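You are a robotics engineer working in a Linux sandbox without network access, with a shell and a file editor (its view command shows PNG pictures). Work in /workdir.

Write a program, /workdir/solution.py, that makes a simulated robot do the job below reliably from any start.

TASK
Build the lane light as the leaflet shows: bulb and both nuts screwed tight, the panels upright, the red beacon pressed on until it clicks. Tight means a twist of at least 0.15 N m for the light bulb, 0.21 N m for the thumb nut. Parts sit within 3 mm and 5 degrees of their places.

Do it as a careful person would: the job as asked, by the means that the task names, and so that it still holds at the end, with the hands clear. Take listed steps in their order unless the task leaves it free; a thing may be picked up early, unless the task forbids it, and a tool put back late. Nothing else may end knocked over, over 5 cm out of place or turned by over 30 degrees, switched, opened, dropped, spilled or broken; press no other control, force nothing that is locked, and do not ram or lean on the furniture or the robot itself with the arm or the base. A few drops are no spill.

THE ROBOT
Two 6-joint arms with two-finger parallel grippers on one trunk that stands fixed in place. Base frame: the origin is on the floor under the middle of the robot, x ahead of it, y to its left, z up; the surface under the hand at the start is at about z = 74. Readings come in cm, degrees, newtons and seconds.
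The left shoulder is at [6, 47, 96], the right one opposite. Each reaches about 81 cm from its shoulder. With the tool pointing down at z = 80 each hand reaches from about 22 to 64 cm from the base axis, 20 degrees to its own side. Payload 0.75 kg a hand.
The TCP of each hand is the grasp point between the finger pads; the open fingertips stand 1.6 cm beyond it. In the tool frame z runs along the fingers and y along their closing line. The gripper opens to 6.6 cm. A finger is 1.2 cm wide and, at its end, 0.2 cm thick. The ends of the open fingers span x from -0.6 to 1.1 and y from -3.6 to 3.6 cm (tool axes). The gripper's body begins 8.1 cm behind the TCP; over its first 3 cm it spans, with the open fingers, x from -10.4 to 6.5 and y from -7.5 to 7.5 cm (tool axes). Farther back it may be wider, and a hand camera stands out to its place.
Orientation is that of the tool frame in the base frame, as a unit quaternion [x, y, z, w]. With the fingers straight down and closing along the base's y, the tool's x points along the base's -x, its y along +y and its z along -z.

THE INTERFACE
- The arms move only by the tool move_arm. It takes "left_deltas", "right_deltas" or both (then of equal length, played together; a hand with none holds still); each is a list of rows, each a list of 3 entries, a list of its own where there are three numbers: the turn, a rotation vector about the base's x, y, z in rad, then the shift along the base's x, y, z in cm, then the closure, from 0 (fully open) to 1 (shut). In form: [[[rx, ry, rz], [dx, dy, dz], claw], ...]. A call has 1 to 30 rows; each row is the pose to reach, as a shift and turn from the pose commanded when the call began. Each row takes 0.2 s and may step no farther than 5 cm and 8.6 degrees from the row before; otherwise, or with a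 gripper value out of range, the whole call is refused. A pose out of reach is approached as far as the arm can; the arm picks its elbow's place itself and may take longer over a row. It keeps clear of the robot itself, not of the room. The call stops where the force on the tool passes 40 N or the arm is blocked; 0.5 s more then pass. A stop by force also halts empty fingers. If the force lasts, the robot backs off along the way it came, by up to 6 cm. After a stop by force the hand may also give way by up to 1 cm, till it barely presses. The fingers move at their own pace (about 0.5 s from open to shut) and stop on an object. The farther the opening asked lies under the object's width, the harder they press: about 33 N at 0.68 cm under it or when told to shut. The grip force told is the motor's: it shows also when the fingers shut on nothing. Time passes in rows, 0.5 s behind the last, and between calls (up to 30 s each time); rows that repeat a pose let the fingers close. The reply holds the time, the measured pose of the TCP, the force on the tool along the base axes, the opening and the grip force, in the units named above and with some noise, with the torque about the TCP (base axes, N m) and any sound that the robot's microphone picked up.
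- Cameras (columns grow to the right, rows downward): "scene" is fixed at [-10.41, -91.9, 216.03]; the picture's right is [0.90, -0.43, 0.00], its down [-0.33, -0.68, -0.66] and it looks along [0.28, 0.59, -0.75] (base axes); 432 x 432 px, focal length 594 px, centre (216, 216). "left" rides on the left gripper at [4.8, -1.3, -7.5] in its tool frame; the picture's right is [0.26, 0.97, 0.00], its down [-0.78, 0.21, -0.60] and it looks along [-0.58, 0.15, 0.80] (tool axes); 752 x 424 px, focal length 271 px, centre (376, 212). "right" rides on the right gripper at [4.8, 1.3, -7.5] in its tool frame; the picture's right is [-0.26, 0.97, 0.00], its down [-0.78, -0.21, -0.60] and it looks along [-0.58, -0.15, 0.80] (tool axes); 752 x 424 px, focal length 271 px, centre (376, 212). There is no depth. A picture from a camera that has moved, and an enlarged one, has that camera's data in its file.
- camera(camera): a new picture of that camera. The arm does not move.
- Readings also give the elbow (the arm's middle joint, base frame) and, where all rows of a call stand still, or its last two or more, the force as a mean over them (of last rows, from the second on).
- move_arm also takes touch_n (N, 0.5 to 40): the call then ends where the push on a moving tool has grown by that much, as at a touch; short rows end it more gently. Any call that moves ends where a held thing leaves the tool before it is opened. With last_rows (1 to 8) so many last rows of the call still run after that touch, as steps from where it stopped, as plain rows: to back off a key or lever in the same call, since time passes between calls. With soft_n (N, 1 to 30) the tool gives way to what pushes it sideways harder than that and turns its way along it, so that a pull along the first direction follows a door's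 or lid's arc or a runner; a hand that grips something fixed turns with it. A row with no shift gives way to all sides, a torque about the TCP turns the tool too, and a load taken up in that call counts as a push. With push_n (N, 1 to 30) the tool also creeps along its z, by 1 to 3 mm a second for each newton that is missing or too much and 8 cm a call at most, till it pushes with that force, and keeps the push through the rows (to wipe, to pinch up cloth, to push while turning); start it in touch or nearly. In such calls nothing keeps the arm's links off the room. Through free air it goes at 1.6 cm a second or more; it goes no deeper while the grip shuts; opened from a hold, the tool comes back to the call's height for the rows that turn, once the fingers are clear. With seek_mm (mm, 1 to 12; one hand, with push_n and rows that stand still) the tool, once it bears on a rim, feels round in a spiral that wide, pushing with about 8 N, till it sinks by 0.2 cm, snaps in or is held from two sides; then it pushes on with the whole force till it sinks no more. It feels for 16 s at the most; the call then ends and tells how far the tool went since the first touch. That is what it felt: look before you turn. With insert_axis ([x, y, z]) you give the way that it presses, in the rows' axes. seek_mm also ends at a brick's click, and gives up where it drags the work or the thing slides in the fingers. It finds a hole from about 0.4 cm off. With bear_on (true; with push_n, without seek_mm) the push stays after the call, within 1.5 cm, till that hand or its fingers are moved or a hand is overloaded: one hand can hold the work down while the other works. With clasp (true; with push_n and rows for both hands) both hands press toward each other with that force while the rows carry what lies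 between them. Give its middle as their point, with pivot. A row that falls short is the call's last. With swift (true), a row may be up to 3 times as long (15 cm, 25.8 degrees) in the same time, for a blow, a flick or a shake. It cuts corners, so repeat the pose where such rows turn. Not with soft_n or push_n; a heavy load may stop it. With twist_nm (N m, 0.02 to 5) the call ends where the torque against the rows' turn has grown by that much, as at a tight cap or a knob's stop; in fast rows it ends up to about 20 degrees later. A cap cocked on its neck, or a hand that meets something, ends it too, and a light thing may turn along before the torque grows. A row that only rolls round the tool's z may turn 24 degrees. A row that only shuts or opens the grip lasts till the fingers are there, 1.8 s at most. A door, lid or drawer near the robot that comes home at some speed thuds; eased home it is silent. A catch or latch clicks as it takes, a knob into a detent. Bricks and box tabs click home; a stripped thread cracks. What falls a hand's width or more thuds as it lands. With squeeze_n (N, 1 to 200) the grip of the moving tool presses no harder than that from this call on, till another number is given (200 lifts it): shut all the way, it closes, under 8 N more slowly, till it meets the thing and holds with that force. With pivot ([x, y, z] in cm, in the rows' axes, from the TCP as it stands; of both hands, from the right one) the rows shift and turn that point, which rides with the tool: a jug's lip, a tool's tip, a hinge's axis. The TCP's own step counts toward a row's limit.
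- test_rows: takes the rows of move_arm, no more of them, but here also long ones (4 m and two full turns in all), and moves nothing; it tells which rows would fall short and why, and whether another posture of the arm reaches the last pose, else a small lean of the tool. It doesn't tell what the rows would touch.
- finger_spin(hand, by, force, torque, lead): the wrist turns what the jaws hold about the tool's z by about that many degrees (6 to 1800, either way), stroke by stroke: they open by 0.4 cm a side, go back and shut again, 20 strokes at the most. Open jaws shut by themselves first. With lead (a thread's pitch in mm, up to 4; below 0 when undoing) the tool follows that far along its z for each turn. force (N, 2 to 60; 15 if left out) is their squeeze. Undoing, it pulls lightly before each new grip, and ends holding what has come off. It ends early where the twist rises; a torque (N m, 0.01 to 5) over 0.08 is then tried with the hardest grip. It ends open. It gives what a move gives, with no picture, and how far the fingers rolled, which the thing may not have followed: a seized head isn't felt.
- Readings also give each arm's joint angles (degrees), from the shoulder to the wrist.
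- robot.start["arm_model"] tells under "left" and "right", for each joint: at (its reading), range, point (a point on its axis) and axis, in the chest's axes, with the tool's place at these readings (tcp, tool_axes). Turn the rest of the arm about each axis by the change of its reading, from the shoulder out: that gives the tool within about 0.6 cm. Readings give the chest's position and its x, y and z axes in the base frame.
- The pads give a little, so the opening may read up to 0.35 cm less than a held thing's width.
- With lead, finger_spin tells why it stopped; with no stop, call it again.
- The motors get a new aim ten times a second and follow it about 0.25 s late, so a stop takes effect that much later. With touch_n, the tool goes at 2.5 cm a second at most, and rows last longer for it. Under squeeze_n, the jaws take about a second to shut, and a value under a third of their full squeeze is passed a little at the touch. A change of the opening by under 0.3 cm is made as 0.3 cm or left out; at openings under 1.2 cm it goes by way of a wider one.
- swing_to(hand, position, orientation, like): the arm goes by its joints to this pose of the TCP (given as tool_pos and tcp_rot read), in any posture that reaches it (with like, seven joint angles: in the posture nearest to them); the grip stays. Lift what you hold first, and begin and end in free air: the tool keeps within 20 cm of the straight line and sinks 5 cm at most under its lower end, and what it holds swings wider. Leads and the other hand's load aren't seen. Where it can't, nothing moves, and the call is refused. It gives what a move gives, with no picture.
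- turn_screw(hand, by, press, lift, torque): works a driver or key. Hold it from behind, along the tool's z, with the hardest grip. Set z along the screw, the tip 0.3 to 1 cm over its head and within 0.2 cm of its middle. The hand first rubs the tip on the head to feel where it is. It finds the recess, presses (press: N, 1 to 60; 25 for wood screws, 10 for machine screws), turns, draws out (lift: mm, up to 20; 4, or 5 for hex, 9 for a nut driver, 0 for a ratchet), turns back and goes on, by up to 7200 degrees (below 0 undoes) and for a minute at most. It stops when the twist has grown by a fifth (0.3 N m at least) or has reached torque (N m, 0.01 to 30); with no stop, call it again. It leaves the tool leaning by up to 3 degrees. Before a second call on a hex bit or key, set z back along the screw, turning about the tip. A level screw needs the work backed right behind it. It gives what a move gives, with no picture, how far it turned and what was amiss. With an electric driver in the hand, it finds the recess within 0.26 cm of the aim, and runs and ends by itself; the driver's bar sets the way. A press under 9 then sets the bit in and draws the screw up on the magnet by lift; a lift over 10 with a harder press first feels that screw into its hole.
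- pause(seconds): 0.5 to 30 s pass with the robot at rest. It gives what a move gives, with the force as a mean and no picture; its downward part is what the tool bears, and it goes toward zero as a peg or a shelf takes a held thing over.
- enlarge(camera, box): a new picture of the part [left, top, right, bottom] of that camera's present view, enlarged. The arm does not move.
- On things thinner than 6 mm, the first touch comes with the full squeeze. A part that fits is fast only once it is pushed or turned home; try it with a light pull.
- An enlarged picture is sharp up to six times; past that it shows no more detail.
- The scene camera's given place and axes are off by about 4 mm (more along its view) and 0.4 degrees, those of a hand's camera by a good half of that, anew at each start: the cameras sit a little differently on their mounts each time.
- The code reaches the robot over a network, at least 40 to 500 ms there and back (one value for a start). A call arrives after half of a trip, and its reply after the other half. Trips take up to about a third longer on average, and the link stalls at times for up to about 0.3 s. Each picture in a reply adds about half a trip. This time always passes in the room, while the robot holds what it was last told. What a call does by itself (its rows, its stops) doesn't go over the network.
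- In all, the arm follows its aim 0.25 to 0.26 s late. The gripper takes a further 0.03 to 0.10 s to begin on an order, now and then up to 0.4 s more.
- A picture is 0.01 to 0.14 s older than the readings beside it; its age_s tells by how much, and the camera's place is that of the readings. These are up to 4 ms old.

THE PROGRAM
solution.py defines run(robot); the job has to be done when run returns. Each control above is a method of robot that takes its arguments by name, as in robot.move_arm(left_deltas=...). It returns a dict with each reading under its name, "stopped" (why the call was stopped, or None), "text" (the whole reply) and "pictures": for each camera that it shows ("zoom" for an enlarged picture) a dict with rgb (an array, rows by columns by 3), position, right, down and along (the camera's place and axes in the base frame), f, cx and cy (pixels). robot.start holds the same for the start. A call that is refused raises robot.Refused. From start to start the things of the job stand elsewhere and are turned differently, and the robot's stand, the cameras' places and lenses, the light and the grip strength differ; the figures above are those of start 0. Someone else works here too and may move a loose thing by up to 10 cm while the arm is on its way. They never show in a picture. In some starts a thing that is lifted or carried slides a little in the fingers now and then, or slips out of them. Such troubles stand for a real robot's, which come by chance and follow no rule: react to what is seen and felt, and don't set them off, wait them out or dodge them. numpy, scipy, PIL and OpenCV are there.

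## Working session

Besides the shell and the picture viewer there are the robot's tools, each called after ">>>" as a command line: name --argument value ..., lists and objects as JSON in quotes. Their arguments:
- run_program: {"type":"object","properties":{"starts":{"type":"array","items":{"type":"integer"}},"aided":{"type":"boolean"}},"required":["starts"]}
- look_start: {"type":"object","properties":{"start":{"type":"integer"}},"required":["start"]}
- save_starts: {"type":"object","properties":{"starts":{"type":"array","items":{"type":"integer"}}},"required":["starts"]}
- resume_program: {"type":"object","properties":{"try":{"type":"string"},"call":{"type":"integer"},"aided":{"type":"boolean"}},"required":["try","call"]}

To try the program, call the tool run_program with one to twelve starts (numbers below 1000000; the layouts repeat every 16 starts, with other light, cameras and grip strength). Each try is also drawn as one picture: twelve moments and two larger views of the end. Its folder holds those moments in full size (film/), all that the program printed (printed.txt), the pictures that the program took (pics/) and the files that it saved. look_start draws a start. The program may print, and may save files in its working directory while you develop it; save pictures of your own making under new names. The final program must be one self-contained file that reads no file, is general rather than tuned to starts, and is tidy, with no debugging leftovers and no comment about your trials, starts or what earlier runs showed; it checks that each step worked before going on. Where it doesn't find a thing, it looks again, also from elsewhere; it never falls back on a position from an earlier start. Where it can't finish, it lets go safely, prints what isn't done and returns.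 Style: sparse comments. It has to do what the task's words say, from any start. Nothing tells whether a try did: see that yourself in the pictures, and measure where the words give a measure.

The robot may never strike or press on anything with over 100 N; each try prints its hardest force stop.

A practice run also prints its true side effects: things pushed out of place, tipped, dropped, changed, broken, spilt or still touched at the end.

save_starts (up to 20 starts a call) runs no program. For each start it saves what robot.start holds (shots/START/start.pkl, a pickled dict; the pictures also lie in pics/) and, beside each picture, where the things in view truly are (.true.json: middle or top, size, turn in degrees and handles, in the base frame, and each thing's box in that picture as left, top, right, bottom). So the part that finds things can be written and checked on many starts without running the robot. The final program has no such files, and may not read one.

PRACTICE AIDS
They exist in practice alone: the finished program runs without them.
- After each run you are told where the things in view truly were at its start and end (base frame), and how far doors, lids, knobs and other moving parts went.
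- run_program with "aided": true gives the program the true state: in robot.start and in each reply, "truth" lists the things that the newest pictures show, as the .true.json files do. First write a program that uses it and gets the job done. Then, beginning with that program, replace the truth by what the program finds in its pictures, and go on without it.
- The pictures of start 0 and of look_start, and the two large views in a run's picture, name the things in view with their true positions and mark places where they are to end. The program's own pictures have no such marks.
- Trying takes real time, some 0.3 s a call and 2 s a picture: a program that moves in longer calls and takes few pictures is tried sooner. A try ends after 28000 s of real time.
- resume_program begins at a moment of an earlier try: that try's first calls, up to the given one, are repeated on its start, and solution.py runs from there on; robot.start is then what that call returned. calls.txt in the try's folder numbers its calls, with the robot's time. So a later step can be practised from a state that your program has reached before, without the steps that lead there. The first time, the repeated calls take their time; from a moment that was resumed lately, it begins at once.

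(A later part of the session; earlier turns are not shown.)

View /tmp/m.png

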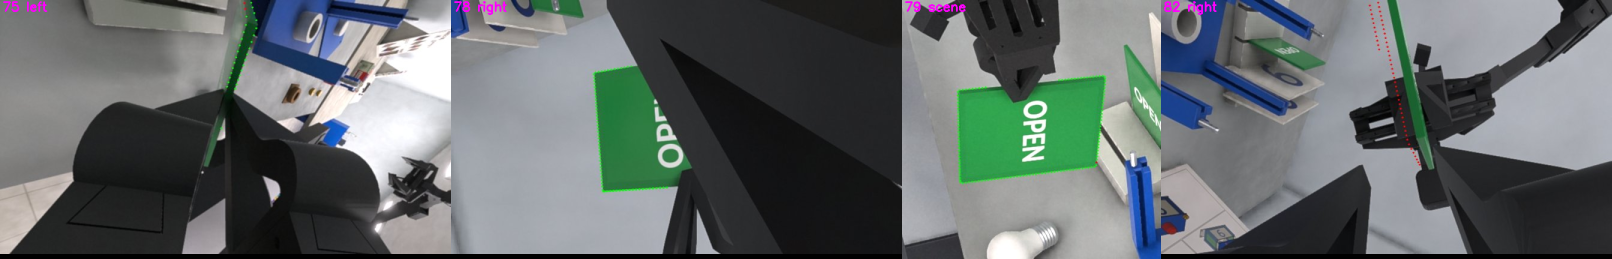

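```bash
cd /workdir && wc -l src/*.py && ls
```

```text
   112 src/a_geom.py
   145 src/b_shape.py
   157 src/c_parts.py
   218 src/d_vision.py
    76 src/e_kin.py
   105 src/f_belief.py
   173 src/g_arm.py
   186 src/h_sight.py
   306 src/i_plan.py
    91 src/j_scout.py
   286 src/k_hand.py
   255 src/l_rescue.py
   199 src/m_job.py
  2309 total
__pycache__
old
pics
runs
shots
solution.py
src
start0
tools
```

```bash
cd /workdir && cat src/l_rescue.py
```

```text
from k_hand import *


# ---------------------------------------------------------------- fallen parts

class View:
    """Where a picture shows a panel's colour that the known things do not account for."""

    def __init__(self, picture, camera, kind, others, brink):
        self.picture, self.camera, self.kind = picture, camera, kind
        size = picture.size // 4
        rays = picture.ray(4 * np.stack(np.meshgrid(*map(np.arange, size)), -1).reshape(-1, 2) + 2)
        depth, paint, owner = cast(others, rays)
        ahead, _, rise = camera[:3, :3] @ rays.T
        below = camera[0, 3] + ahead * (TABLE - camera[2, 3]) / np.minimum(rise, -0.01) < brink
        expected = (paint == kind.tint) | below & (kind.tint == BLUE)
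        for n, (shape, T) in enumerate(others):
            if shape is NUMBER.shape is kind.shape:
                ink = apply(T, kind.face[kind.inked] * self.mirror(T))
                expected[owner == n] = norm((rays * depth[:, None])[owner == n, None] - ink, axis=2).min(1) < 1.2
            elif shape in (LEAFLET.shape, LAMP.shape) and kind.tint == BLUE:
                expected[owner == n] = True
        full = lambda a: cv2.resize(a.reshape(size[::-1]).astype(np.float32), picture.size.tolist(), interpolation=cv2.INTER_NEAREST)
        self.depth, self.expected = full(depth), cv2.dilate(full(expected), np.ones((5, 5)))
        self.tone = np.clip((hues(picture.rgb)[..., HUES[kind.tint]] - 0.04) / 0.2, 0, 1)
        self.new = (self.tone > 0.6) & (self.expected == 0)
        self.gap = cv2.distanceTransform(np.uint8(~self.new), cv2.DIST_L2, 3)

    @staticmethod
    def mirror(T):
        """Takes the print over to the face that the camera sees."""
        return np.where([True, True, False], np.sign((T[..., :3, 1] * T[..., :3, 3]).sum(-1))[..., None, None], 1)

    def score(self, poses, slack):
        """How much better the picture is explained with the panel at each pose, give or take `slack` cm."""
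        kind, T = self.kind, inv(self.camera) @ poses
        P = (kind.face * self.mirror(T)) @ T[:, :3, :3].transpose(0, 2, 1) + T[:, None, :3, 3]
        uv, far = self.picture.pixel(P), norm(P, axis=2)
        at = tuple(np.clip(uv, 0, self.picture.size - 1).astype(int).transpose(2, 0, 1)[::-1])
        seen, tone = self.picture.within(uv) & (far < self.depth[at] + 0.3), self.tone[at]
        near = np.maximum(tone, 1 - self.gap[at] * far / (self.picture.f * slack))
        gain = np.where(kind.inked != (kind.tint == kind.paint), np.where(self.expected[at], 0.6 * tone - 0.5, 2 * near - 1),
                        np.where(kind.inked, 0.3 - 0.5 * tone, -3 * tone) / (1 + 3 * slack))
        return (gain * seen).mean(1) * np.clip(np.abs((unit(P.mean(1)) * T[:, :3, 1]).sum(1)) - 0.1, 0, 0.6)


def hunt(views, last):
    """The pose of a panel that explains these views best."""
    rng, shape, n = np.random.default_rng(len(views)), views[0].kind.shape, 1500
    poses = [[last @ pose(shape.middle)]]
    for view in (view for view in views if view.new.any()):
        rays = view.picture.ray(rng.choice(np.argwhere(view.new)[:, ::-1], n)) @ view.camera[:3, :3].T
        T, angles = np.tile(pose(), (n, 1, 1)), rng.normal(0, [0.2, 1, 0.2], (n, 3)) * rng.choice([1, 9], (n, 1))
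        T[:, :3, 3] = view.camera[:3, 3] + rays * ((TABLE + rng.uniform(0, 9, n) - view.camera[2, 3]) / rays[:, 2])[:, None]
        T[:, :3, :3] = last[:3, :3] @ Rotation.from_euler("ZXY", angles).as_matrix()
        poses.append(T)

    def score(middles, slack):
        poses = middles.reshape(-1, 4, 4) @ pose(-shape.middle)
        lowest = (poses[:, 2, :3] @ shape.corners.T + poses[:, 2, 3:]).min(1) - TABLE
        likely = 0.015 * poses[:, 2, 2] - 0.1 * np.maximum(-0.2 - lowest, 0) - 0.05 * np.clip(lowest - PLATE, 0, 3)
        return (sum(view.score(poses, slack) for view in views) + likely).reshape(middles.shape[:-2])

    poses = np.vstack(poses)
    poses = poses[np.argsort(-score(poses, 2.5))]
    for slack in np.geomspace(2.5, 0.1, 40):
        brood = np.repeat(poses[:int(10 + 40 * slack), None], 12, axis=1)
        steps = rng.normal(0, 0.35 * slack + 0.04, (len(brood), 12, 6)) * np.linspace(0, 1, 12)[:, None]
        turns = Rotation.from_rotvec(0.3 * steps[..., 3:].reshape(-1, 3)).as_matrix().reshape(-1, 12, 3, 3)
        brood[..., :3, 3] += steps[..., :3]
        brood[..., :3, :3] = turns @ brood[..., :3, :3]
        brood[:, -1] = brood[:, 0] @ pose(R=rot_y(90 * rng.integers(1, 4)))
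        scores = score(brood, slack)
        poses = brood[np.arange(len(brood)), scores.argmax(1)][np.argsort(-scores.max(1))]
    return poses[0] @ pose(-shape.middle)


@functools.lru_cache(None)
def any_grasps(kind):
    """Tool poses in the part's frame from all sides: with open fingers, with the part gripped straight, and what each costs."""
    if kind not in PANELS:
        options = list(itertools.product(range(-180, 180, 5), range(0, 360, 15), (0, 0.35)))
        holds = np.array([grasp(kind, tilt, turn) @ pose(-UP * short) for tilt, turn, short in options])
        return holds, holds, np.array([3 * (abs(tilt) > kind.steepest + 4) + 2 * short for tilt, _, short in options])
    options, half = [], kind.shape.halves[0, [0, 2]]
    for edge, offset, tilt, turn, roll in itertools.product(range(4), np.linspace(-1, 1, 9), range(-60, 61, 15), (0, 180), range(-48, 49, 12)):
        at = pose(kind.shape.middle, rot_y(90 * edge)) @ pose((offset * (half[edge % 2] - 1.1), 0, half[1 - edge % 2] - 1.3))
        hold = pose(-UP * kind.grip) @ grasp(kind, tilt, turn) @ pose(-UP * abs(roll) / 80)
        options.append((at @ pose(R=rot_x(roll)) @ hold, at @ hold, 3 * (edge > 0) + (roll / 28) ** 2 + (tilt / 60) ** 2 + offset ** 2 / 2))
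    return tuple(np.array(column) for column in zip(*options))


class Rescuer(Handler):
    def visit(self, thing, point, normal, cameras):
        """Takes a hand to where it sees a thing's face at this point from a new side. Returns its camera."""
        options, around = [], [(t.kind.shape, shifted(t.pose, -point)) for t in self.things if t.known and t is not thing]
        for arm, bearing, rise, far in itertools.product(self.arms, range(0, 360, 20), (40, 52, 64, 76, 88), (28, 35)):
            ray = rot_z(bearing) @ rot_y(-rise)[:, 0]
            novelty = min(norm(ray - unit(camera[:3, 3] - point)) for camera in cameras)
            merit = 2 * min(novelty, 0.6) + 0.6 * abs(ray @ normal) + 0.7 * ray[2] + far / 100
            merit -= 2 * (cast(around, unit(ray + 0.15 * np.r_[np.eye(3), -np.eye(3)]))[2] >= 0).mean()
            options.append((merit, arm, facing(arm, point + far * ray, point, 19)))
        for _, arm, tool in sorted(options, key=lambda option: -option[0]):
            q, room = arm.chain.solve(tool)
            if room > 8 and tool[0, 3] > 16 and clearance(solids(arm.bodies(q, JAWS)), self.obstacles(arm, (), False)) > 3.5:
                self.engage(arm)
                self.travel(arm, tool)
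                arm.grip(JAWS)
                return arm.eye
        raise Trouble("no hand can look there")

    def inspect(self, thing):
        """Looks at a part from near by, to see which way it lies."""
        T = thing.pose
        point = apply(T, thing.kind.anchor)
        if not self.scan(self.visit(thing, point, np.array([1, 0, 0]), [self.scene.pose]), [thing], point):
            thing.lay(T)

    def trace(self, thing):
        """Finds a panel that may lie or lean in any way, looking from one side after another."""
        kind, T, views, seen = thing.kind, thing.pose, [None], False
        neighbours = [t for t in self.panels if t.known and not t.fitted]
        for panel in neighbours:
            panel.loosen(spread(0.05, [3, 0.3, 0.5]))
        point = last = np.r_[apply(T, kind.shape.middle)[:2], TABLE + 4]

        def view(eye, *box):
            picture = self.shoot(eye, *box) or self.shoot(eye)
            self.measure(eye, picture, self.lamp)
            return View(picture, eye.pose, kind, self.blockers(eye, thing), self.brink)

        for turn in range(7):
            views[0] = view(self.scene, point[None], 28 + 30 * (turn % 2))
            eye = self.visit(thing, point, T[:3, 1], [view.camera for view in views])
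            views.append(view(eye))
            T = hunt(views, T)
            again = seen and norm(self.outline(thing) - apply(T, kind.shape.corners), axis=1).max() < 3
            about_middle = lever(-T[:3, :3] @ kind.shape.middle)
            if again:
                thing.loosen(about_middle @ spread(0.05, 0.5) @ about_middle.T)
            else:
                thing.put(None, T, about_middle @ spread(0.4, 5) @ about_middle.T)
            thing.known = True
            fits = [self.look(e, [thing, *neighbours], self.outline(thing), 6)[0] for e in (eye, self.scene)]
            seen = fits[0].good and sum(found.count - 0.7 * found.shown for found in fits) > 5
            if seen and again:
                return
            thing.known, T, point = False, thing.pose, apply(T, kind.shape.middle) if seen or turn % 2 else last
        raise Trouble(f"did not find the {kind.name}")

    def salvage(self, thing, seat, T):
        """The best way to get hold of a part at T from whichever side it offers."""
        best, (holds, gripped, prices) = Carry(None), any_grasps(thing.kind)
        tools = T @ holds
        tips = np.array([(x, y * (0.5 * opening(thing.kind) + 0.3), TIP[2], 1) for x in (-0.15, 0.9) for y in (-1, 1)])
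        body = (tools[:, 2, :3] @ HAND.middles.T - np.abs(tools[:, 2, :3]) @ HAND.halves.T).min(1) + tools[:, 2, 3]
        free = (tools[:, 2] @ tips.T > TABLE + 0.2) | (tools[:, 0] @ tips.T < self.brink - 0.4)
        above = np.nonzero(free.all(1) & (body > TABLE + 0.5))[0]
        for arm in self.arms if len(above) else ():
            site = Site(self, arm, thing, seat, holds=gripped[above])
            room = np.min([arm.chain.solve(way)[1] for way in (tools[above], tools[above] @ pose(-4 * UP), pose(5 * UP) @ tools[above])], axis=0)
            costs = prices[above] + np.where(room > 2, 4 / np.maximum(room, 1), np.inf) + np.minimum(site.bounds, 4)
            costs += sum(3 * (norm(tools[above] - failed, axis=(1, 2)) < 1.5) for failed in arm.failures)
            for cost, g in sorted(zip(costs, above)):
                if cost + 0.6 >= best.cost:
                    break
                way = unit(UP + (inv(holds[g]) @ gripped[g])[:3, 2])
                for back in 0, 2, 4:
                    if cost < best.cost:
                        cost += site.crowding(tools[g] @ pose(-back * way), 0.45) / (1 + back)
                if cost < best.cost:
                    best = Carry(arm, cost, holds[g], way=way)
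        return best

    def shove(self, thing, seat):
        """Pushes a panel that offers no grip by an edge: further onto the rack, or, if it lies flat, part way off the table."""
        shape, T, best = thing.kind.shape, thing.pose, (np.inf,)
        half, middle, prone = shape.halves[0, [0, 2]], apply(T, shape.middle), self.outline(thing)[:, 2].max() < TABLE + 1.2
        others = solids([(t.kind.shape, t.pose) for t in self.things if t.known and t is not thing])
        for arm, edge in itertools.product(self.arms, range(4)):
            obstacles, rim = self.obstacles(arm, [thing], False), T @ pose(shape.middle, rot_y(90 * edge)) @ pose(UP * half[1 - edge % 2])
            promise, out = None, unit(rim[:3, 2] * [1, 1, 0])
            length = min(6 if prone else 3.3, (middle[0] - self.brink - 1.3) / max(out[0], 0.01))
            ends = [shifted(T, -way * rim[:3, 2]) for way in np.linspace(0, length, 9)]
            gaps, goal = [clearance(solids([(shape, end)]), others, 0.5) for end in ends], middle - length * out
            if abs(rim[2, 2]) > 0.5 or min(gaps) < gaps[0] - 0.3 or length < 0.8:
                continue
            for offset, roll, tilt, turn, past in itertools.product(
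                    (0, -0.4, 0.4), (-90, 90, -70, 70, -50, 50), (0, -25, 25, -50, 50), range(0, 360, 90), (0.7, 0)):
                tool = rim @ pose((offset * half[edge % 2], 0, 0), rot_x(roll) @ rot_y(tilt) @ DOWN @ rot_z(turn)) @ pose(UP * past - TIP)
                tools = [shifted(tool, way * out) for way in (1.5, 0, 0.3 - length)]
                if min(arm.chain.solve(np.array([*tools, tools[0] @ pose(-4 * UP)]))[1]) > 4:
                    left = goal[0] if prone else norm(goal - self.rack.pose[:3, 3]) / 2
                    promise = promise or min(self.salvage(thing, seat, ends[-1]).cost, 20) + left
                    cost = promise + 2 * abs(offset) + abs(tilt) / 60 - past - abs(roll) / 90 + 3 * sum(norm(tool - t) < 2 for t in arm.failures)
                    for step in tools:
                        cost += crowding(arm, step, 0, obstacles, 0.5) / 3 if cost < best[0] else 0
                    best = min(best, (cost, arm, tools), key=lambda option: option[0])
        if np.isinf(best[0]):
            raise Trouble(f"no hand can get at the {thing.kind.name}")
        _, arm, (start, touch, end) = best
        self.engage(arm)
        arm.claw = 1.0
        arm.failures.append(touch)
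        self.travel(arm, start @ pose(-4 * UP))
        self.confirm(arm, thing)
        start, end = (thing.pose @ inv(T) @ tool for tool in (start, end))
        arm.straight(start, touching=True)
        arm.settle(start, TIP, within(0.3, 0.12, 3, 3), 4)
        thing.known = False
        for tool in end, start, start @ pose(-4 * UP):
            arm.straight(tool, step=0.6, touching=True)
        self.trace(thing)

    def plan(self, thing, seat, reserved=None):
        if thing.fallen:
            return [self.salvage(thing, seat, thing.pose), Carry(None, DETOUR)], []
        return super().plan(thing, seat, reserved)

    def examine(self, arm):
        """Shows a panel that was picked up somehow to the other cameras, to see how it sits in the fingers and which way up."""
        thing, eye, middle = arm.held, self.other(arm).eye, arm.held.kind.shape.middle
        self.engage(arm)
        self.travel(arm, pose((32, 14 * arm.side, 109), DOWN))
        thing.loosen(thing.give(4))
        picture = self.shoot(eye, self.outline(thing), 4)
        if self.measure(eye, picture, thing).good:
            turns = np.array([pose(), turned(pose(), [0, np.pi, 0], middle)])
            scores = View(picture, eye.pose, thing.kind, [], -np.inf).score(thing.pose @ turns, 0.1)
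            thing.put(arm, thing.T @ turns[scores.argmax()], spread(0.1, 0.8))
        self.look(self.scene, [thing], self.outline(thing), 4)

    def pass_over(self, thing, chain):
        """Brings a held part to the other hand, which takes it."""
        self.travel(chain[0].arm, chain[0].meeting @ chain[0].grasp)
        for arm in self.arms:
            arm.forget(np.zeros(6), 4 * PLAY)
        self.pick(thing, chain[1])

    def regrip(self, giver, seat):
        """Passes a badly held part to the other hand, which can then fit it, lay it down or pass it back. Returns whether it did."""
        thing, taker = giver.held, self.other(giver)
        kind, held = thing.kind, inv(thing.T)
        theirs, ours = ([turn @ hold for _, hold in site.usable()[:40] for turn in site.turns]
                        for site in (Site(self, arm, thing, seat) for arm in (taker, giver)))
        holds, gripped, prices = any_grasps(kind)
        others = (holds[g] for g in np.argsort(prices) if (holds[g] == gripped[g]).all() and apart(kind, held, holds[g])
                  and (kind not in PANELS or any(apart(kind, holds[g], later) for later in ours)))
        for hold in itertools.chain((hold for hold in theirs if apart(kind, held, hold)), itertools.islice(others, 100)):
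            meeting = self.meeting(giver, held, hold)
            if meeting is not None:
                self.engage(giver)
                self.pass_over(thing, [Carry(giver, 0, held, meeting=meeting), Carry(taker, 0, hold, way=UP)])
                return True
        return False
```

```bash
cd /workdir && cat src/k_hand.py
```

```text
from j_scout import *


# ---------------------------------------------------------------- taking and leaving parts

TWIST_DOUBT = 0.12  # N m, the joints' friction in a reading


class Handler(Scout):
    def confirm(self, arm, thing):
        """Checks with the hand's camera that a thing still is where it was."""
        thing.loosen(thing.give(0.5))
        found = self.look(arm.eye, [thing], self.outline(thing))[0]
        if not found.good and not (thing.kind in PANELS and thing.parent is not self.rack and found.count >= 0.4 * found.shown):
            thing.known = thing.carried
            raise Trouble(f"the {thing.kind.name} is not where it was")

    def pick(self, thing, carry):
        arm, kind, giver = carry.arm, thing.kind, thing.parent if thing.carried else None
        drawn, body = self.lane(arm, thing.pose @ carry.grasp, thing), solids([(kind.shape, thing.pose)])

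        def goal(back):
            tool = thing.pose @ carry.grasp
            return backed(arm, tool, back, drawn) if carry.way is None else eased(arm, tool @ pose(-back * carry.way))

        if not giver:
            self.engage(arm)
        self.parked.discard(arm)
        arm.claw = 1 - opening(kind) / JAWS
        clear = kind.shape.corners[:, 2].max() - kind.grip + kind.depth
        while carry.way is not None and clear < 6 and clearance(solids([(finger_boxes(0), goal(clear))]), body) < 0:
            clear += 0.25
        arm.failures.append(goal(0))
        self.travel(arm, goal(clear + 3))
        for height in (clear + 1.0, 0.7):
            self.confirm(arm, thing)
            if height < 1:
                arm.settle(goal(clear + 0.5), TIP, within(0.2, 0.5, 2, 2))
            arm.straight(goal(height))
        self.confirm(arm, thing)
        arm.straight(goal(0.25))
        arm.settle(goal(0), TIP, within(0.12, 0.17, 1.5, 1.5), 6)
        arm.grip(0)
        T = inv(arm.pose) @ thing.pose
        askew = np.cross(T[:3, 1], [0, np.sign(T[1, 1]), 0]) * (kind in PANELS)
        if not -min(0.45, 0.6 * kind.width) < arm.gap - kind.width < 0.3 + 2 * norm(askew):
            arm.grip(opening(kind))
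            raise Trouble(f"the {kind.name} was not gripped")
        arm.failures.pop()
        T = turned(T, unit(askew) * np.arcsin(norm(askew)), TIP - UP * kind.depth)
        T[1, 3] = -(T[:3, :3] @ (UP * kind.grip))[1]
        if giver:
            self.let_go(giver)
            giver.straight(shifted(giver.pose, -7 * giver.pose[:3, 2]))
        thing.put(arm, T, spread(0.03, 0.8))
        arm.held = thing
        thing.loosen(thing.give(1.5))
        if giver:
            self.park(giver)
        else:
            self.lift_out(arm)
        thing.loosen(thing.give(0.5))
        self.look(arm.eye, [thing], self.outline(thing))

    def lift_out(self, arm):
        """Raises the held part till it is free."""
        thing, lift = arm.held, 3.5
        obstacles = self.obstacles(arm, [thing], False)
        while thing.kind in PANELS and lift < 14 and clearance(solids([(thing.kind.shape, raised(thing.pose, lift))]), obstacles) < 0.9:
            lift += 0.5
        arm.straight(eased(arm, raised(arm.pose, lift)))

    def let_go(self, arm):
        thing, arm.held = arm.held, None
        arm.relax()
        arm.grip(opening(thing.kind))

    def marks(self, seat):
        """The things that show where a seat is."""
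        return [self.lamp, self.roof] if self.roof.fitted else [seat.target]

    def watch(self, arm, seat, slip):
        """Measures the held part and its target with all cameras. Returns the doubt at its tip, in cm."""
        thing, points = arm.held, apply(seat.at(seat.mouth), seat.tip)
        thing.loosen(thing.give(slip))
        self.look(arm.eye, [thing, *self.marks(seat)], np.vstack([self.outline(thing), points]))
        views = [self.look(eye, [*self.marks(seat), thing], points, 3.0)[-1] for eye in (self.other(arm).eye, self.scene)]
        if sum(view.count - 0.6 * view.shown for view in views) < 0:
            return np.inf
        T, J = relative(seat.target, thing)
        rows = [(lever(T[:3, :3] @ point) @ J)[:2] for point in seat.tip]
        return max(np.trace(row @ self.belief.P @ row.T) for row in rows) ** 0.5

    def approach(self, arm, seat):
        """The tool's pose, as a function of the held part's height over its home; None if the arm can't get there."""
        thing = arm.held
        turn = Site(self, arm, thing, seat, holds=[inv(thing.T)]).best(0)[1]
        return None if turn is None else lambda height: seat.at(height) @ turn @ inv(thing.T)

    def align(self, arm, seat, goal):
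        """Brings the held part's tip just over the mouth of its seat. Returns the doubt that is left."""
        for step in range(6):
            doubt = self.watch(arm, seat, 0.25 if step else 1.0)
            if not self.approach(arm, seat):
                raise Trouble(f"the {arm.held.kind.name} has turned in the fingers")
            tip = apply(arm.held.T, seat.tip.mean(0) * UP)
            miss = between(arm.pose @ pose(tip), goal(seat.mouth + 0.4) @ pose(tip))
            if np.abs(miss / seat.tolerance).max() < 1 and doubt < 0.2:
                break
            if norm(miss[:3]) > 1.2:
                arm.straight(goal(seat.mouth + 1.0))
            else:
                arm.settle(goal(seat.mouth + 0.4), tip, 0.8 * seat.tolerance, 6)
        return doubt

    def sink(self, arm, goal, until, stride):
        """Lowers the held part to a height, or till it bears on something. Returns the height that it reached."""
        height, extra = arm.pose[2, 3] - goal(0)[2, 3], 0.0
        while height > until + 0.03 and extra < 0.7:
            target = goal(max(height - stride, until - 0.2) - extra)
            if arm.held.kind is NUT:
                arm.edge(target, arm.held.T[:3, 3], within(0.06, 0.15, 1.5, 9), touching=True)
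            else:
                arm.straight(target, step=0.6, touching=True)
            before, height = height, arm.pose[2, 3] - goal(0)[2, 3]
            if before - height < 0.12 or arm.pose[2, 3] > target[2, 3] + 0.7:
                extra += 0.25 + (arm.force[2] > 7)
        return height

    def enter(self, arm, seat, goal):
        """Lowers the held part into its seat, jiggling it where it catches. Returns whether it is in."""
        thing, inside = arm.held, max(seat.mouth - 1.3, seat.rest)
        slack = 0.4 * (seat.mouth - inside)
        for depth, stride, enough in (inside, 0.5, slack), (seat.rest, 2.0, 2.5 if thing.kind in PANELS else slack):
            height = self.sink(arm, goal, depth, stride)
            for strength in (1.0, 1.7):
                if height > depth + enough:
                    arm.shake(strength)
                    height = self.sink(arm, goal, depth, stride)
            if depth is inside:
                self.watch(arm, seat, 1.0)
                tips = apply(inv(seat.at()) @ thing.pose, seat.tip)
                if lean_of(thing.pose) > 5 or (tips - seat.tip)[:, 2].max() > inside + slack + 0.1:
                    return False
        return height < max(inside + slack, seat.rest + 1) and height < seat.rest + 2.5

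    def insert(self, arm, seat):
        points, goal = apply(seat.at(seat.mouth), seat.tip), self.approach(arm, seat)
        self.travel(arm, goal(seat.mouth + 3))
        self.look(arm.eye, self.marks(seat))
        for bearing, allowed in (135, 0.3), (115, 0.3), (155, 0.4), (100, 0.5), (135, np.inf):
            self.attend(arm, [goal(seat.rest)], points, bearing)
            if self.align(arm, seat, goal) <= allowed and self.enter(arm, seat, goal):
                return
            arm.straight(goal(seat.mouth + 1.5))
        raise Trouble(f"the {arm.held.kind.name} did not go in")

    def leave(self, arm, seat):
        """Opens the fingers and draws back."""
        thing = arm.held
        if seat.target:
            height = np.clip((thing.pose - seat.at())[2, 3], 0, 0 if thing.kind in (*PANELS, BEACON) else seat.rest + 0.1)
            thing.put(seat.target, raised(seat.home, height), spread([0.1, 0.1, 0.25], 1.5))
        else:
            thing.lay(thing.kind.settled(thing.pose), 0.4, 4)
        self.let_go(arm)
        self.withdraw(arm, thing)

    def withdraw(self, arm, thing=None):
        arm.straight(backed(arm, arm.pose, 4.5, self.lane(arm, arm.pose, thing)))

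    def lay_down(self, arm, seat):
        thing, goal = arm.held, self.approach(arm, seat)
        self.travel(arm, goal(3.5))
        thing.loosen(thing.give(1.0))
        self.look(arm.eye, [thing, self.lamp])
        arm.straight(goal(1.0))
        arm.settle(goal(0.7), TIP, within(0.25, 0.4, 2, 3), 4)
        self.sink(arm, goal, -0.1, 0.5)
        self.leave(arm, seat)
        self.confirm(arm, thing)

    def check(self, arm, thing, seat, rest):
        for eyes in (arm.eye, self.other(arm).eye, self.scene), (self.scene, arm.eye):
            seen = any([self.look(eye, [*self.marks(seat), thing], self.outline(thing), 3)[-1].good for eye in eyes])
            if seen and seat.bears(thing, rest):
                return
            thing.loosen(thing.give(2))
        thing.known = seen
        raise Trouble(f"the {thing.kind.name} does not sit right")

    def press(self, arm):
        """Pushes the held part straight down, harder and harder, till it is heard to snap home."""
        start, push = arm.pose, np.zeros(6)
        while "snap" not in arm.heard and push[2] > -10 and arm.force[2] < 34:
            push += np.r_[0.03 * arm.force[:2], -0.3, -0.7 * between(start, arm.pose)[3:]]
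            if arm.send([arm.holding(arm.aim(nudged(start, push)))] * 2):
                break
        arm.follow([arm.q], touching=True)

    def arc(self, thing, seat):
        """The arm, grasp, first angle and span with which a part in its seat is best turned."""
        best, angles = (-np.inf, None), np.arange(0, -360, -5)
        for tilt, arm in itertools.product(sorted(range(-60, 61, 3), key=abs), self.arms):
            hold, obstacles = grasp(thing.kind, tilt), self.obstacles(arm, [thing], False)
            tools = np.array([seat.at() @ pose(R=rot_z(a)) @ hold for a in angles])
            free = np.minimum(*(arm.chain.solve(tools + pose(UP * h) - pose())[1] for h in (0, seat.rest))) > 3
            merit = lambda span: np.log(np.clip(span, 1, 200)) - abs(tilt) / 40
            if merit(5 * free.sum()) > best[0]:
                free = [ok and np.isfinite(crowding(arm, tool, opening(thing.kind), obstacles, 0.5)) for ok, tool in zip(free, tools)]
                runs = [5 * (free[i:] + free[:i] + [False]).index(False) - 5 for i in range(len(free))]
                span = min(max(runs), 270)
                if span >= 20 and merit(span) > best[0]:
                    best = merit(span), (arm, hold, angles[np.argmax(runs)] - (max(runs) - span) / 2, span)
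        if best[1] is None:
            raise Trouble(f"no hand can turn the {thing.kind.name}")
        return best[1]

    def height(self, arm, thing, seat):
        """Measures how high a part stands over its home."""
        thing.loosen(spread([0.01, 0.01, 0.1], 0.1))
        own = self.look(arm.eye, [*self.marks(seat), thing])[-1]
        other = self.look(self.other(arm).eye, [*self.marks(seat), thing], self.outline(thing), 4)[-1]
        if not own.good and not other.good:
            thing.known = False
            raise Trouble(f"the {thing.kind.name} is not where it was")
        return thing.T[2, 3] - seat.home[2, 3]

    def screw(self, thing, seat, thread):
        """Turns a part down, stroke by stroke, till it is home and stands the twist that is asked."""
        kind, z = thing.kind, thing.T[2, 3] - seat.home[2, 3]
        arm, hold, first, span = self.arc(thing, seat)
        tool = lambda angle, z: seat.at(z) @ pose(R=rot_z(first - angle)) @ hold
        angle = lambda: (first - yaw_of(inv(seat.at()) @ arm.pose @ inv(hold)) + 40) % 360 - 40
        twist = lambda: (arm.torque + np.cross((arm.pose - seat.at())[:3, 3], arm.force) / 100)[2]

        def stroke(a, b, z, pitch, pace, **options):
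            angles = np.linspace(a, b, int(abs(b - a) / pace) + 2)[1:]
            return arm.follow([arm.aim(tool(c, z - pitch * (c - a) / 360)) for c in angles], **options)

        def prove(z):
            """The greatest twist, read at rest between small steps."""
            most = 0.0
            for a in range(0, min(span, 24), 4):
                if stroke(a, a + 4, z, 0, 1.5, touching=True):
                    break
                most = max(most, twist())
                if most > thread.twist + TWIST_DOUBT:
                    break
            return most

        self.engage(arm)
        arm.claw = 1 - opening(kind) / JAWS
        self.travel(arm, backed(arm, tool(0, z), 3, 0))
        z = self.height(arm, thing, seat)
        arm.straight(tool(0, z))
        total, due, jams, proofs, firm = 0, 0, 0, 0, False
        while proofs < 3:
            if total >= due:
                z, due = self.height(arm, thing, seat), total + 200
            if jams > 2 or total * thread.pitch / 360 > 2 * seat.rest:
                raise Trouble(f"the {kind.name} does not go down its thread")
            arm.settle(tool(0, z), TIP, within(0.12, 0.15, 1.5, 4))
            arm.grip(0, thread.squeeze)
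            if firm and z < 0.6 * seat.rest:
                most = prove(z)
                firm = most > 0.7 * thread.twist
                proofs += 3 if most > thread.twist + TWIST_DOUBT else most > thread.twist + TWIST_DOUBT / 3
                jams += firm and not proofs
            else:
                free = 360 * (z - 0.12) / thread.pitch
                end, pace = (min(span, free), 4.8) if free > 110 else (min(span, 110), 3.8)
                stopped = stroke(0, end, z, thread.pitch, pace, touching=True, twist_nm=0.2 if z < 0.6 * seat.rest else 0.3)
                firm = bool(stopped) or twist() > 0.17
                z -= thread.pitch * angle() / 360
                if stopped and z > 0.6 * seat.rest:
                    jams += 1
                    stroke(angle(), -15, z, thread.pitch, 3.8, touching=True)
            total, due = total + max(angle(), 10), 0 if firm else due
            arm.grip(opening(kind))
            thing.T[2, 3] = seat.home[2, 3] + max(z, 0)
            thing.threaded |= z < 0.4 * seat.rest
            if proofs < 3:
                stroke(angle(), 0, max(z, 0), 0, 4.8)
        arm.straight(backed(arm, arm.pose, 4, 0))
        self.check(arm, thing, seat, 0.3 * seat.rest)
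```

```bash
cd /workdir && cat src/m_job.py
```

```text
from l_rescue import *


# ---------------------------------------------------------------- the job

class Job(Rescuer):
    def __init__(self, robot):
        super().__init__(robot)
        lamp, snug = self.lamp, lambda lean, yaw: within(0.08, 0.3, lean, yaw)
        self.aims = {}
        self.seats = {
            BULB: [Seat(lamp, pose(UP * (0.4 + GLOBE)), SOCKET_TOP - 0.4, 0.9, [-UP * GLOBE], within(0.1, 0.3, 1, 9))],
            SIDE: [slot(SIDE, lamp, flat(0, y, 0, 0), POST_TOP) for y in (-8.33, 8.33)],
            NUMBER: [slot(NUMBER, lamp, flat(x, 0, 90, 0), POST_TOP) for x in (5.33, -5.33)],
            ROOF: [Seat(lamp, pose(UP * POST_TOP), STUD_TOP - POST_TOP, 0, [(*xy, 0) for xy in STUDS], snug(0.7, 0.45))],
            NUT: [Seat(lamp, pose((*xy, ROOF_TOP)), STUD_TOP - ROOF_TOP, 0.6, tolerance=snug(1.5, 9)) for xy in STUDS],
            BEACON: [Seat(self.roof, pose(UP * (ROOF_TOP - POST_TOP)), KNOB_TOP - ROOF_TOP, 0.2, tolerance=snug(1.2, 9))]}

    def berths(self, thing):
        """The free seats in which a part can stand."""
        seats = self.seats.get(thing.kind, []) + [self.cup] * (thing is self.bulb)
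        twins = [t for t in self.things if t.known and t.kind is thing.kind and t is not thing]
        return [seat for seat in seats if not any(map(seat.holds, twins))]

    def refresh(self):
        """Finds again the loose things that are no longer seen in their places."""
        picture = self.shoot(self.scene)
        for thing in self.holder, self.roof, self.beacon, *self.nuts:
            if thing.known and not thing.parent:
                last = thing.pose
                if coated(picture, thing.kind, relative(self.scene, thing)[0], self.blockers(self.scene, thing)) < 0.15:
                    if not self.find(self.scene, picture, thing, last[:3, 3]):
                        thing.lay(last)

    def relocate(self, thing):
        """Finds a lost part: in a seat under where it last was, or wherever it has got to."""
        last = thing.pose
        for arm in self.arms:
            self.park(arm)
        for seat in self.berths(thing):
            if norm((seat.at() - last)[:2, 3]) < 3:
                arm = min(self.arms, key=lambda arm: norm(arm.chain.shoulder - last[:3, 3]))
                thing.put(seat.target, raised(seat.home, seat.rest), spread([0.2, 0.2, 0.3 * seat.mouth], 2))
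                if sum(self.look(eye, [*self.marks(seat), thing], self.outline(thing), 4)[-1].share > 0.75
                       for eye in (arm.eye, self.other(arm).eye, self.scene)) > 1:
                    thing.known = True
                    return
        thing.put(None, last, on_table(3, 30))
        if thing.kind in PANELS:
            return self.trace(thing)
        self.search([thing], last[:3, 3])
        self.inspect(thing)

    def deposit(self, arm, seat):
        thing = arm.held
        if seat.target:
            self.insert(arm, seat)
            self.leave(arm, seat)
            self.check(arm, thing, seat, seat.rest)
        else:
            self.lay_down(arm, seat)

    def put_aside(self, arm, racked=PANELS):
        """Frees a hand, if it can: a panel goes back into the rack, anything else onto the table."""
        thing = arm.held
        if thing.kind in racked:
            others = solids([(t.kind.shape, t.pose) for t in self.panels if t is not thing])
            seats = [slot(thing.kind, self.rack, T, 1.5) for T in SLOTS]
            seats = [seat for seat in seats if clearance(solids([(thing.kind.shape, seat.at())]), others) > 1.5]
        else:
            seats = (seat for seat, _ in self.free_spots(thing, [arm.chain.shoulder, self.lamp.pose[:3, 3]]))
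        seat = next((seat for seat in seats if self.approach(arm, seat)), None)
        if seat:
            self.deposit(arm, seat)
        return bool(seat)

    def choose(self, kind):
        """The next part of a kind and its seat: the seat that is hardest to serve, with the part that serves it best."""
        parts = [thing for thing in self.things if thing.kind is kind and not thing.fitted]
        seats = [seat for seat in self.seats[kind] if not any(t.fitted and t.kind is kind and seat.holds(t) for t in self.things)]
        for thing in parts:
            if thing.carried:
                return thing, self.aims.get(thing, seats[0])
        for thing in parts:
            if not thing.known:
                self.relocate(thing)
            for seat in seats:
                if seat.holds(thing):
                    return thing, seat
        self.refresh()
        if kind in PANELS:
            seats = [min((seat.early(2.5), seat), key=lambda s: min(price(self.plan(parts[0], s)[0]) + 2 * s.rest, DETOUR)) for seat in seats]
        if len(parts) == 1:
            return parts[0], seats[0]
        prices = np.array([[price(self.plan(thing, seat)[0]) for seat in seats] for thing in parts])
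        order = min(([0, 1], [1, 0]), key=lambda order: np.minimum(prices[order, [0, 1]], 99).sum())
        hardest = np.nan_to_num(prices[order, [0, 1]], posinf=0).argmax()
        return parts[order[hardest]], seats[hardest]

    def fetch(self, thing, seat):
        """Passes a part on, over the table or from hand to hand, till a hand holds it that can fit it. Returns that arm."""
        for _ in range(9):
            if thing.carried:
                arm = thing.parent
                if self.approach(arm, seat):
                    return arm
                if not (thing.kind not in PANELS and self.put_aside(arm) or self.regrip(arm, seat) or self.put_aside(arm)):
                    raise Trouble(f"the {thing.kind.name} sits badly in the fingers")
                continue
            part, (chain, blockers) = thing, self.plan(thing, seat)
            if blockers:
                part, reserved = blockers[0], [(thing.kind.shape, chain[0].seat.at())]
                chain = min((self.plan(part, s, reserved)[0] for s in self.seats[part.kind]), key=price)
            elif np.isinf(price(chain)) and thing is not self.bulb:
                chain = [self.salvage(thing, seat, thing.pose)]
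            if np.isinf(price(chain)) and part.kind in PANELS:
                self.shove(part, seat)
                continue
            if np.isinf(price(chain)):
                raise Trouble(f"no hand can take the {part.kind.name} to its place")
            carry = chain[0]
            self.pick(part, carry)
            if carry.meeting is not None:
                self.pass_over(part, chain)
            elif carry.way is not None and part.kind in PANELS:
                self.examine(carry.arm)
            elif carry.seat not in (seat, None) and self.approach(carry.arm, carry.seat):
                self.deposit(carry.arm, carry.seat)
            elif part is not thing:
                self.put_aside(carry.arm)
        raise Trouble(f"the {thing.kind.name} did not get to its place")

    def fit_next(self, kind, thread):
        for arm in self.arms:
            if arm.held and arm.held.kind is not kind:
                self.put_aside(arm)
        thing, seat = self.choose(kind)
        self.aims[thing] = seat
        rest = seat.rest if thread else 0
        if kind is BEACON or not (thing.threaded or seat.bears(thing, rest)):
            arm = self.fetch(thing, seat)
            arm.heard = ""
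            self.insert(arm, seat)
            if kind is BEACON:
                self.press(arm)
            self.leave(arm, seat)
            self.check(arm, thing, seat, rest)
            if kind is BEACON and "snap" not in arm.heard:
                raise Trouble("the beacon did not click")
        if thread:
            self.screw(thing, seat, thread)
        thing.put(seat.target, seat.home, spread([0.08, 0.08, 0.02], [0.1, 0.1, 0.4]))
        thing.fitted = True

    def recover(self):
        """Takes the working hands up and clear."""
        for arm in self.arms:
            if arm not in self.parked and arm.pose[2, 3] < TABLE + 30:
                if arm.claw == 1 and not arm.held:
                    arm.grip(min(JAWS, arm.gap + 2))
                if arm.held:
                    self.lift_out(arm)
                else:
                    self.withdraw(arm)

    def persist(self, tries, action, *arguments):
        """Whether an action worked in so many tries."""
        for attempt in range(tries):
            try:
                if attempt:
                    self.recover()
                action(*arguments)
                return True
            except (Trouble, self.robot.Refused) as trouble:
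                print("setback:", trouble)
        return False

    def finish(self):
        self.recover()
        for arm in self.arms:
            if arm.held and not self.put_aside(arm):
                self.put_aside(arm, racked=())
        for arm in self.arms:
            self.park(arm)

    def build(self):
        """Works through the leaflet. Returns the names of the parts that are not fitted."""
        bulb, nut = Thread(0.36, 18, 0.15), Thread(0.1, 200, 0.21)
        steps = [(BULB, bulb), *((kind, None) for kind in (*PANELS, ROOF)), (NUT, nut), (NUT, nut), (BEACON, None)]
        if self.persist(3, self.survey):
            while steps and self.persist(7, self.fit_next, *steps[0]):
                steps.pop(0)
        self.persist(3, self.finish)
        return [kind.name for kind, _ in steps]


def run(robot):
    missing = Job(robot).build()
    print("Not done: " + ", ".join(missing) if missing else "The lane light is built.")
```

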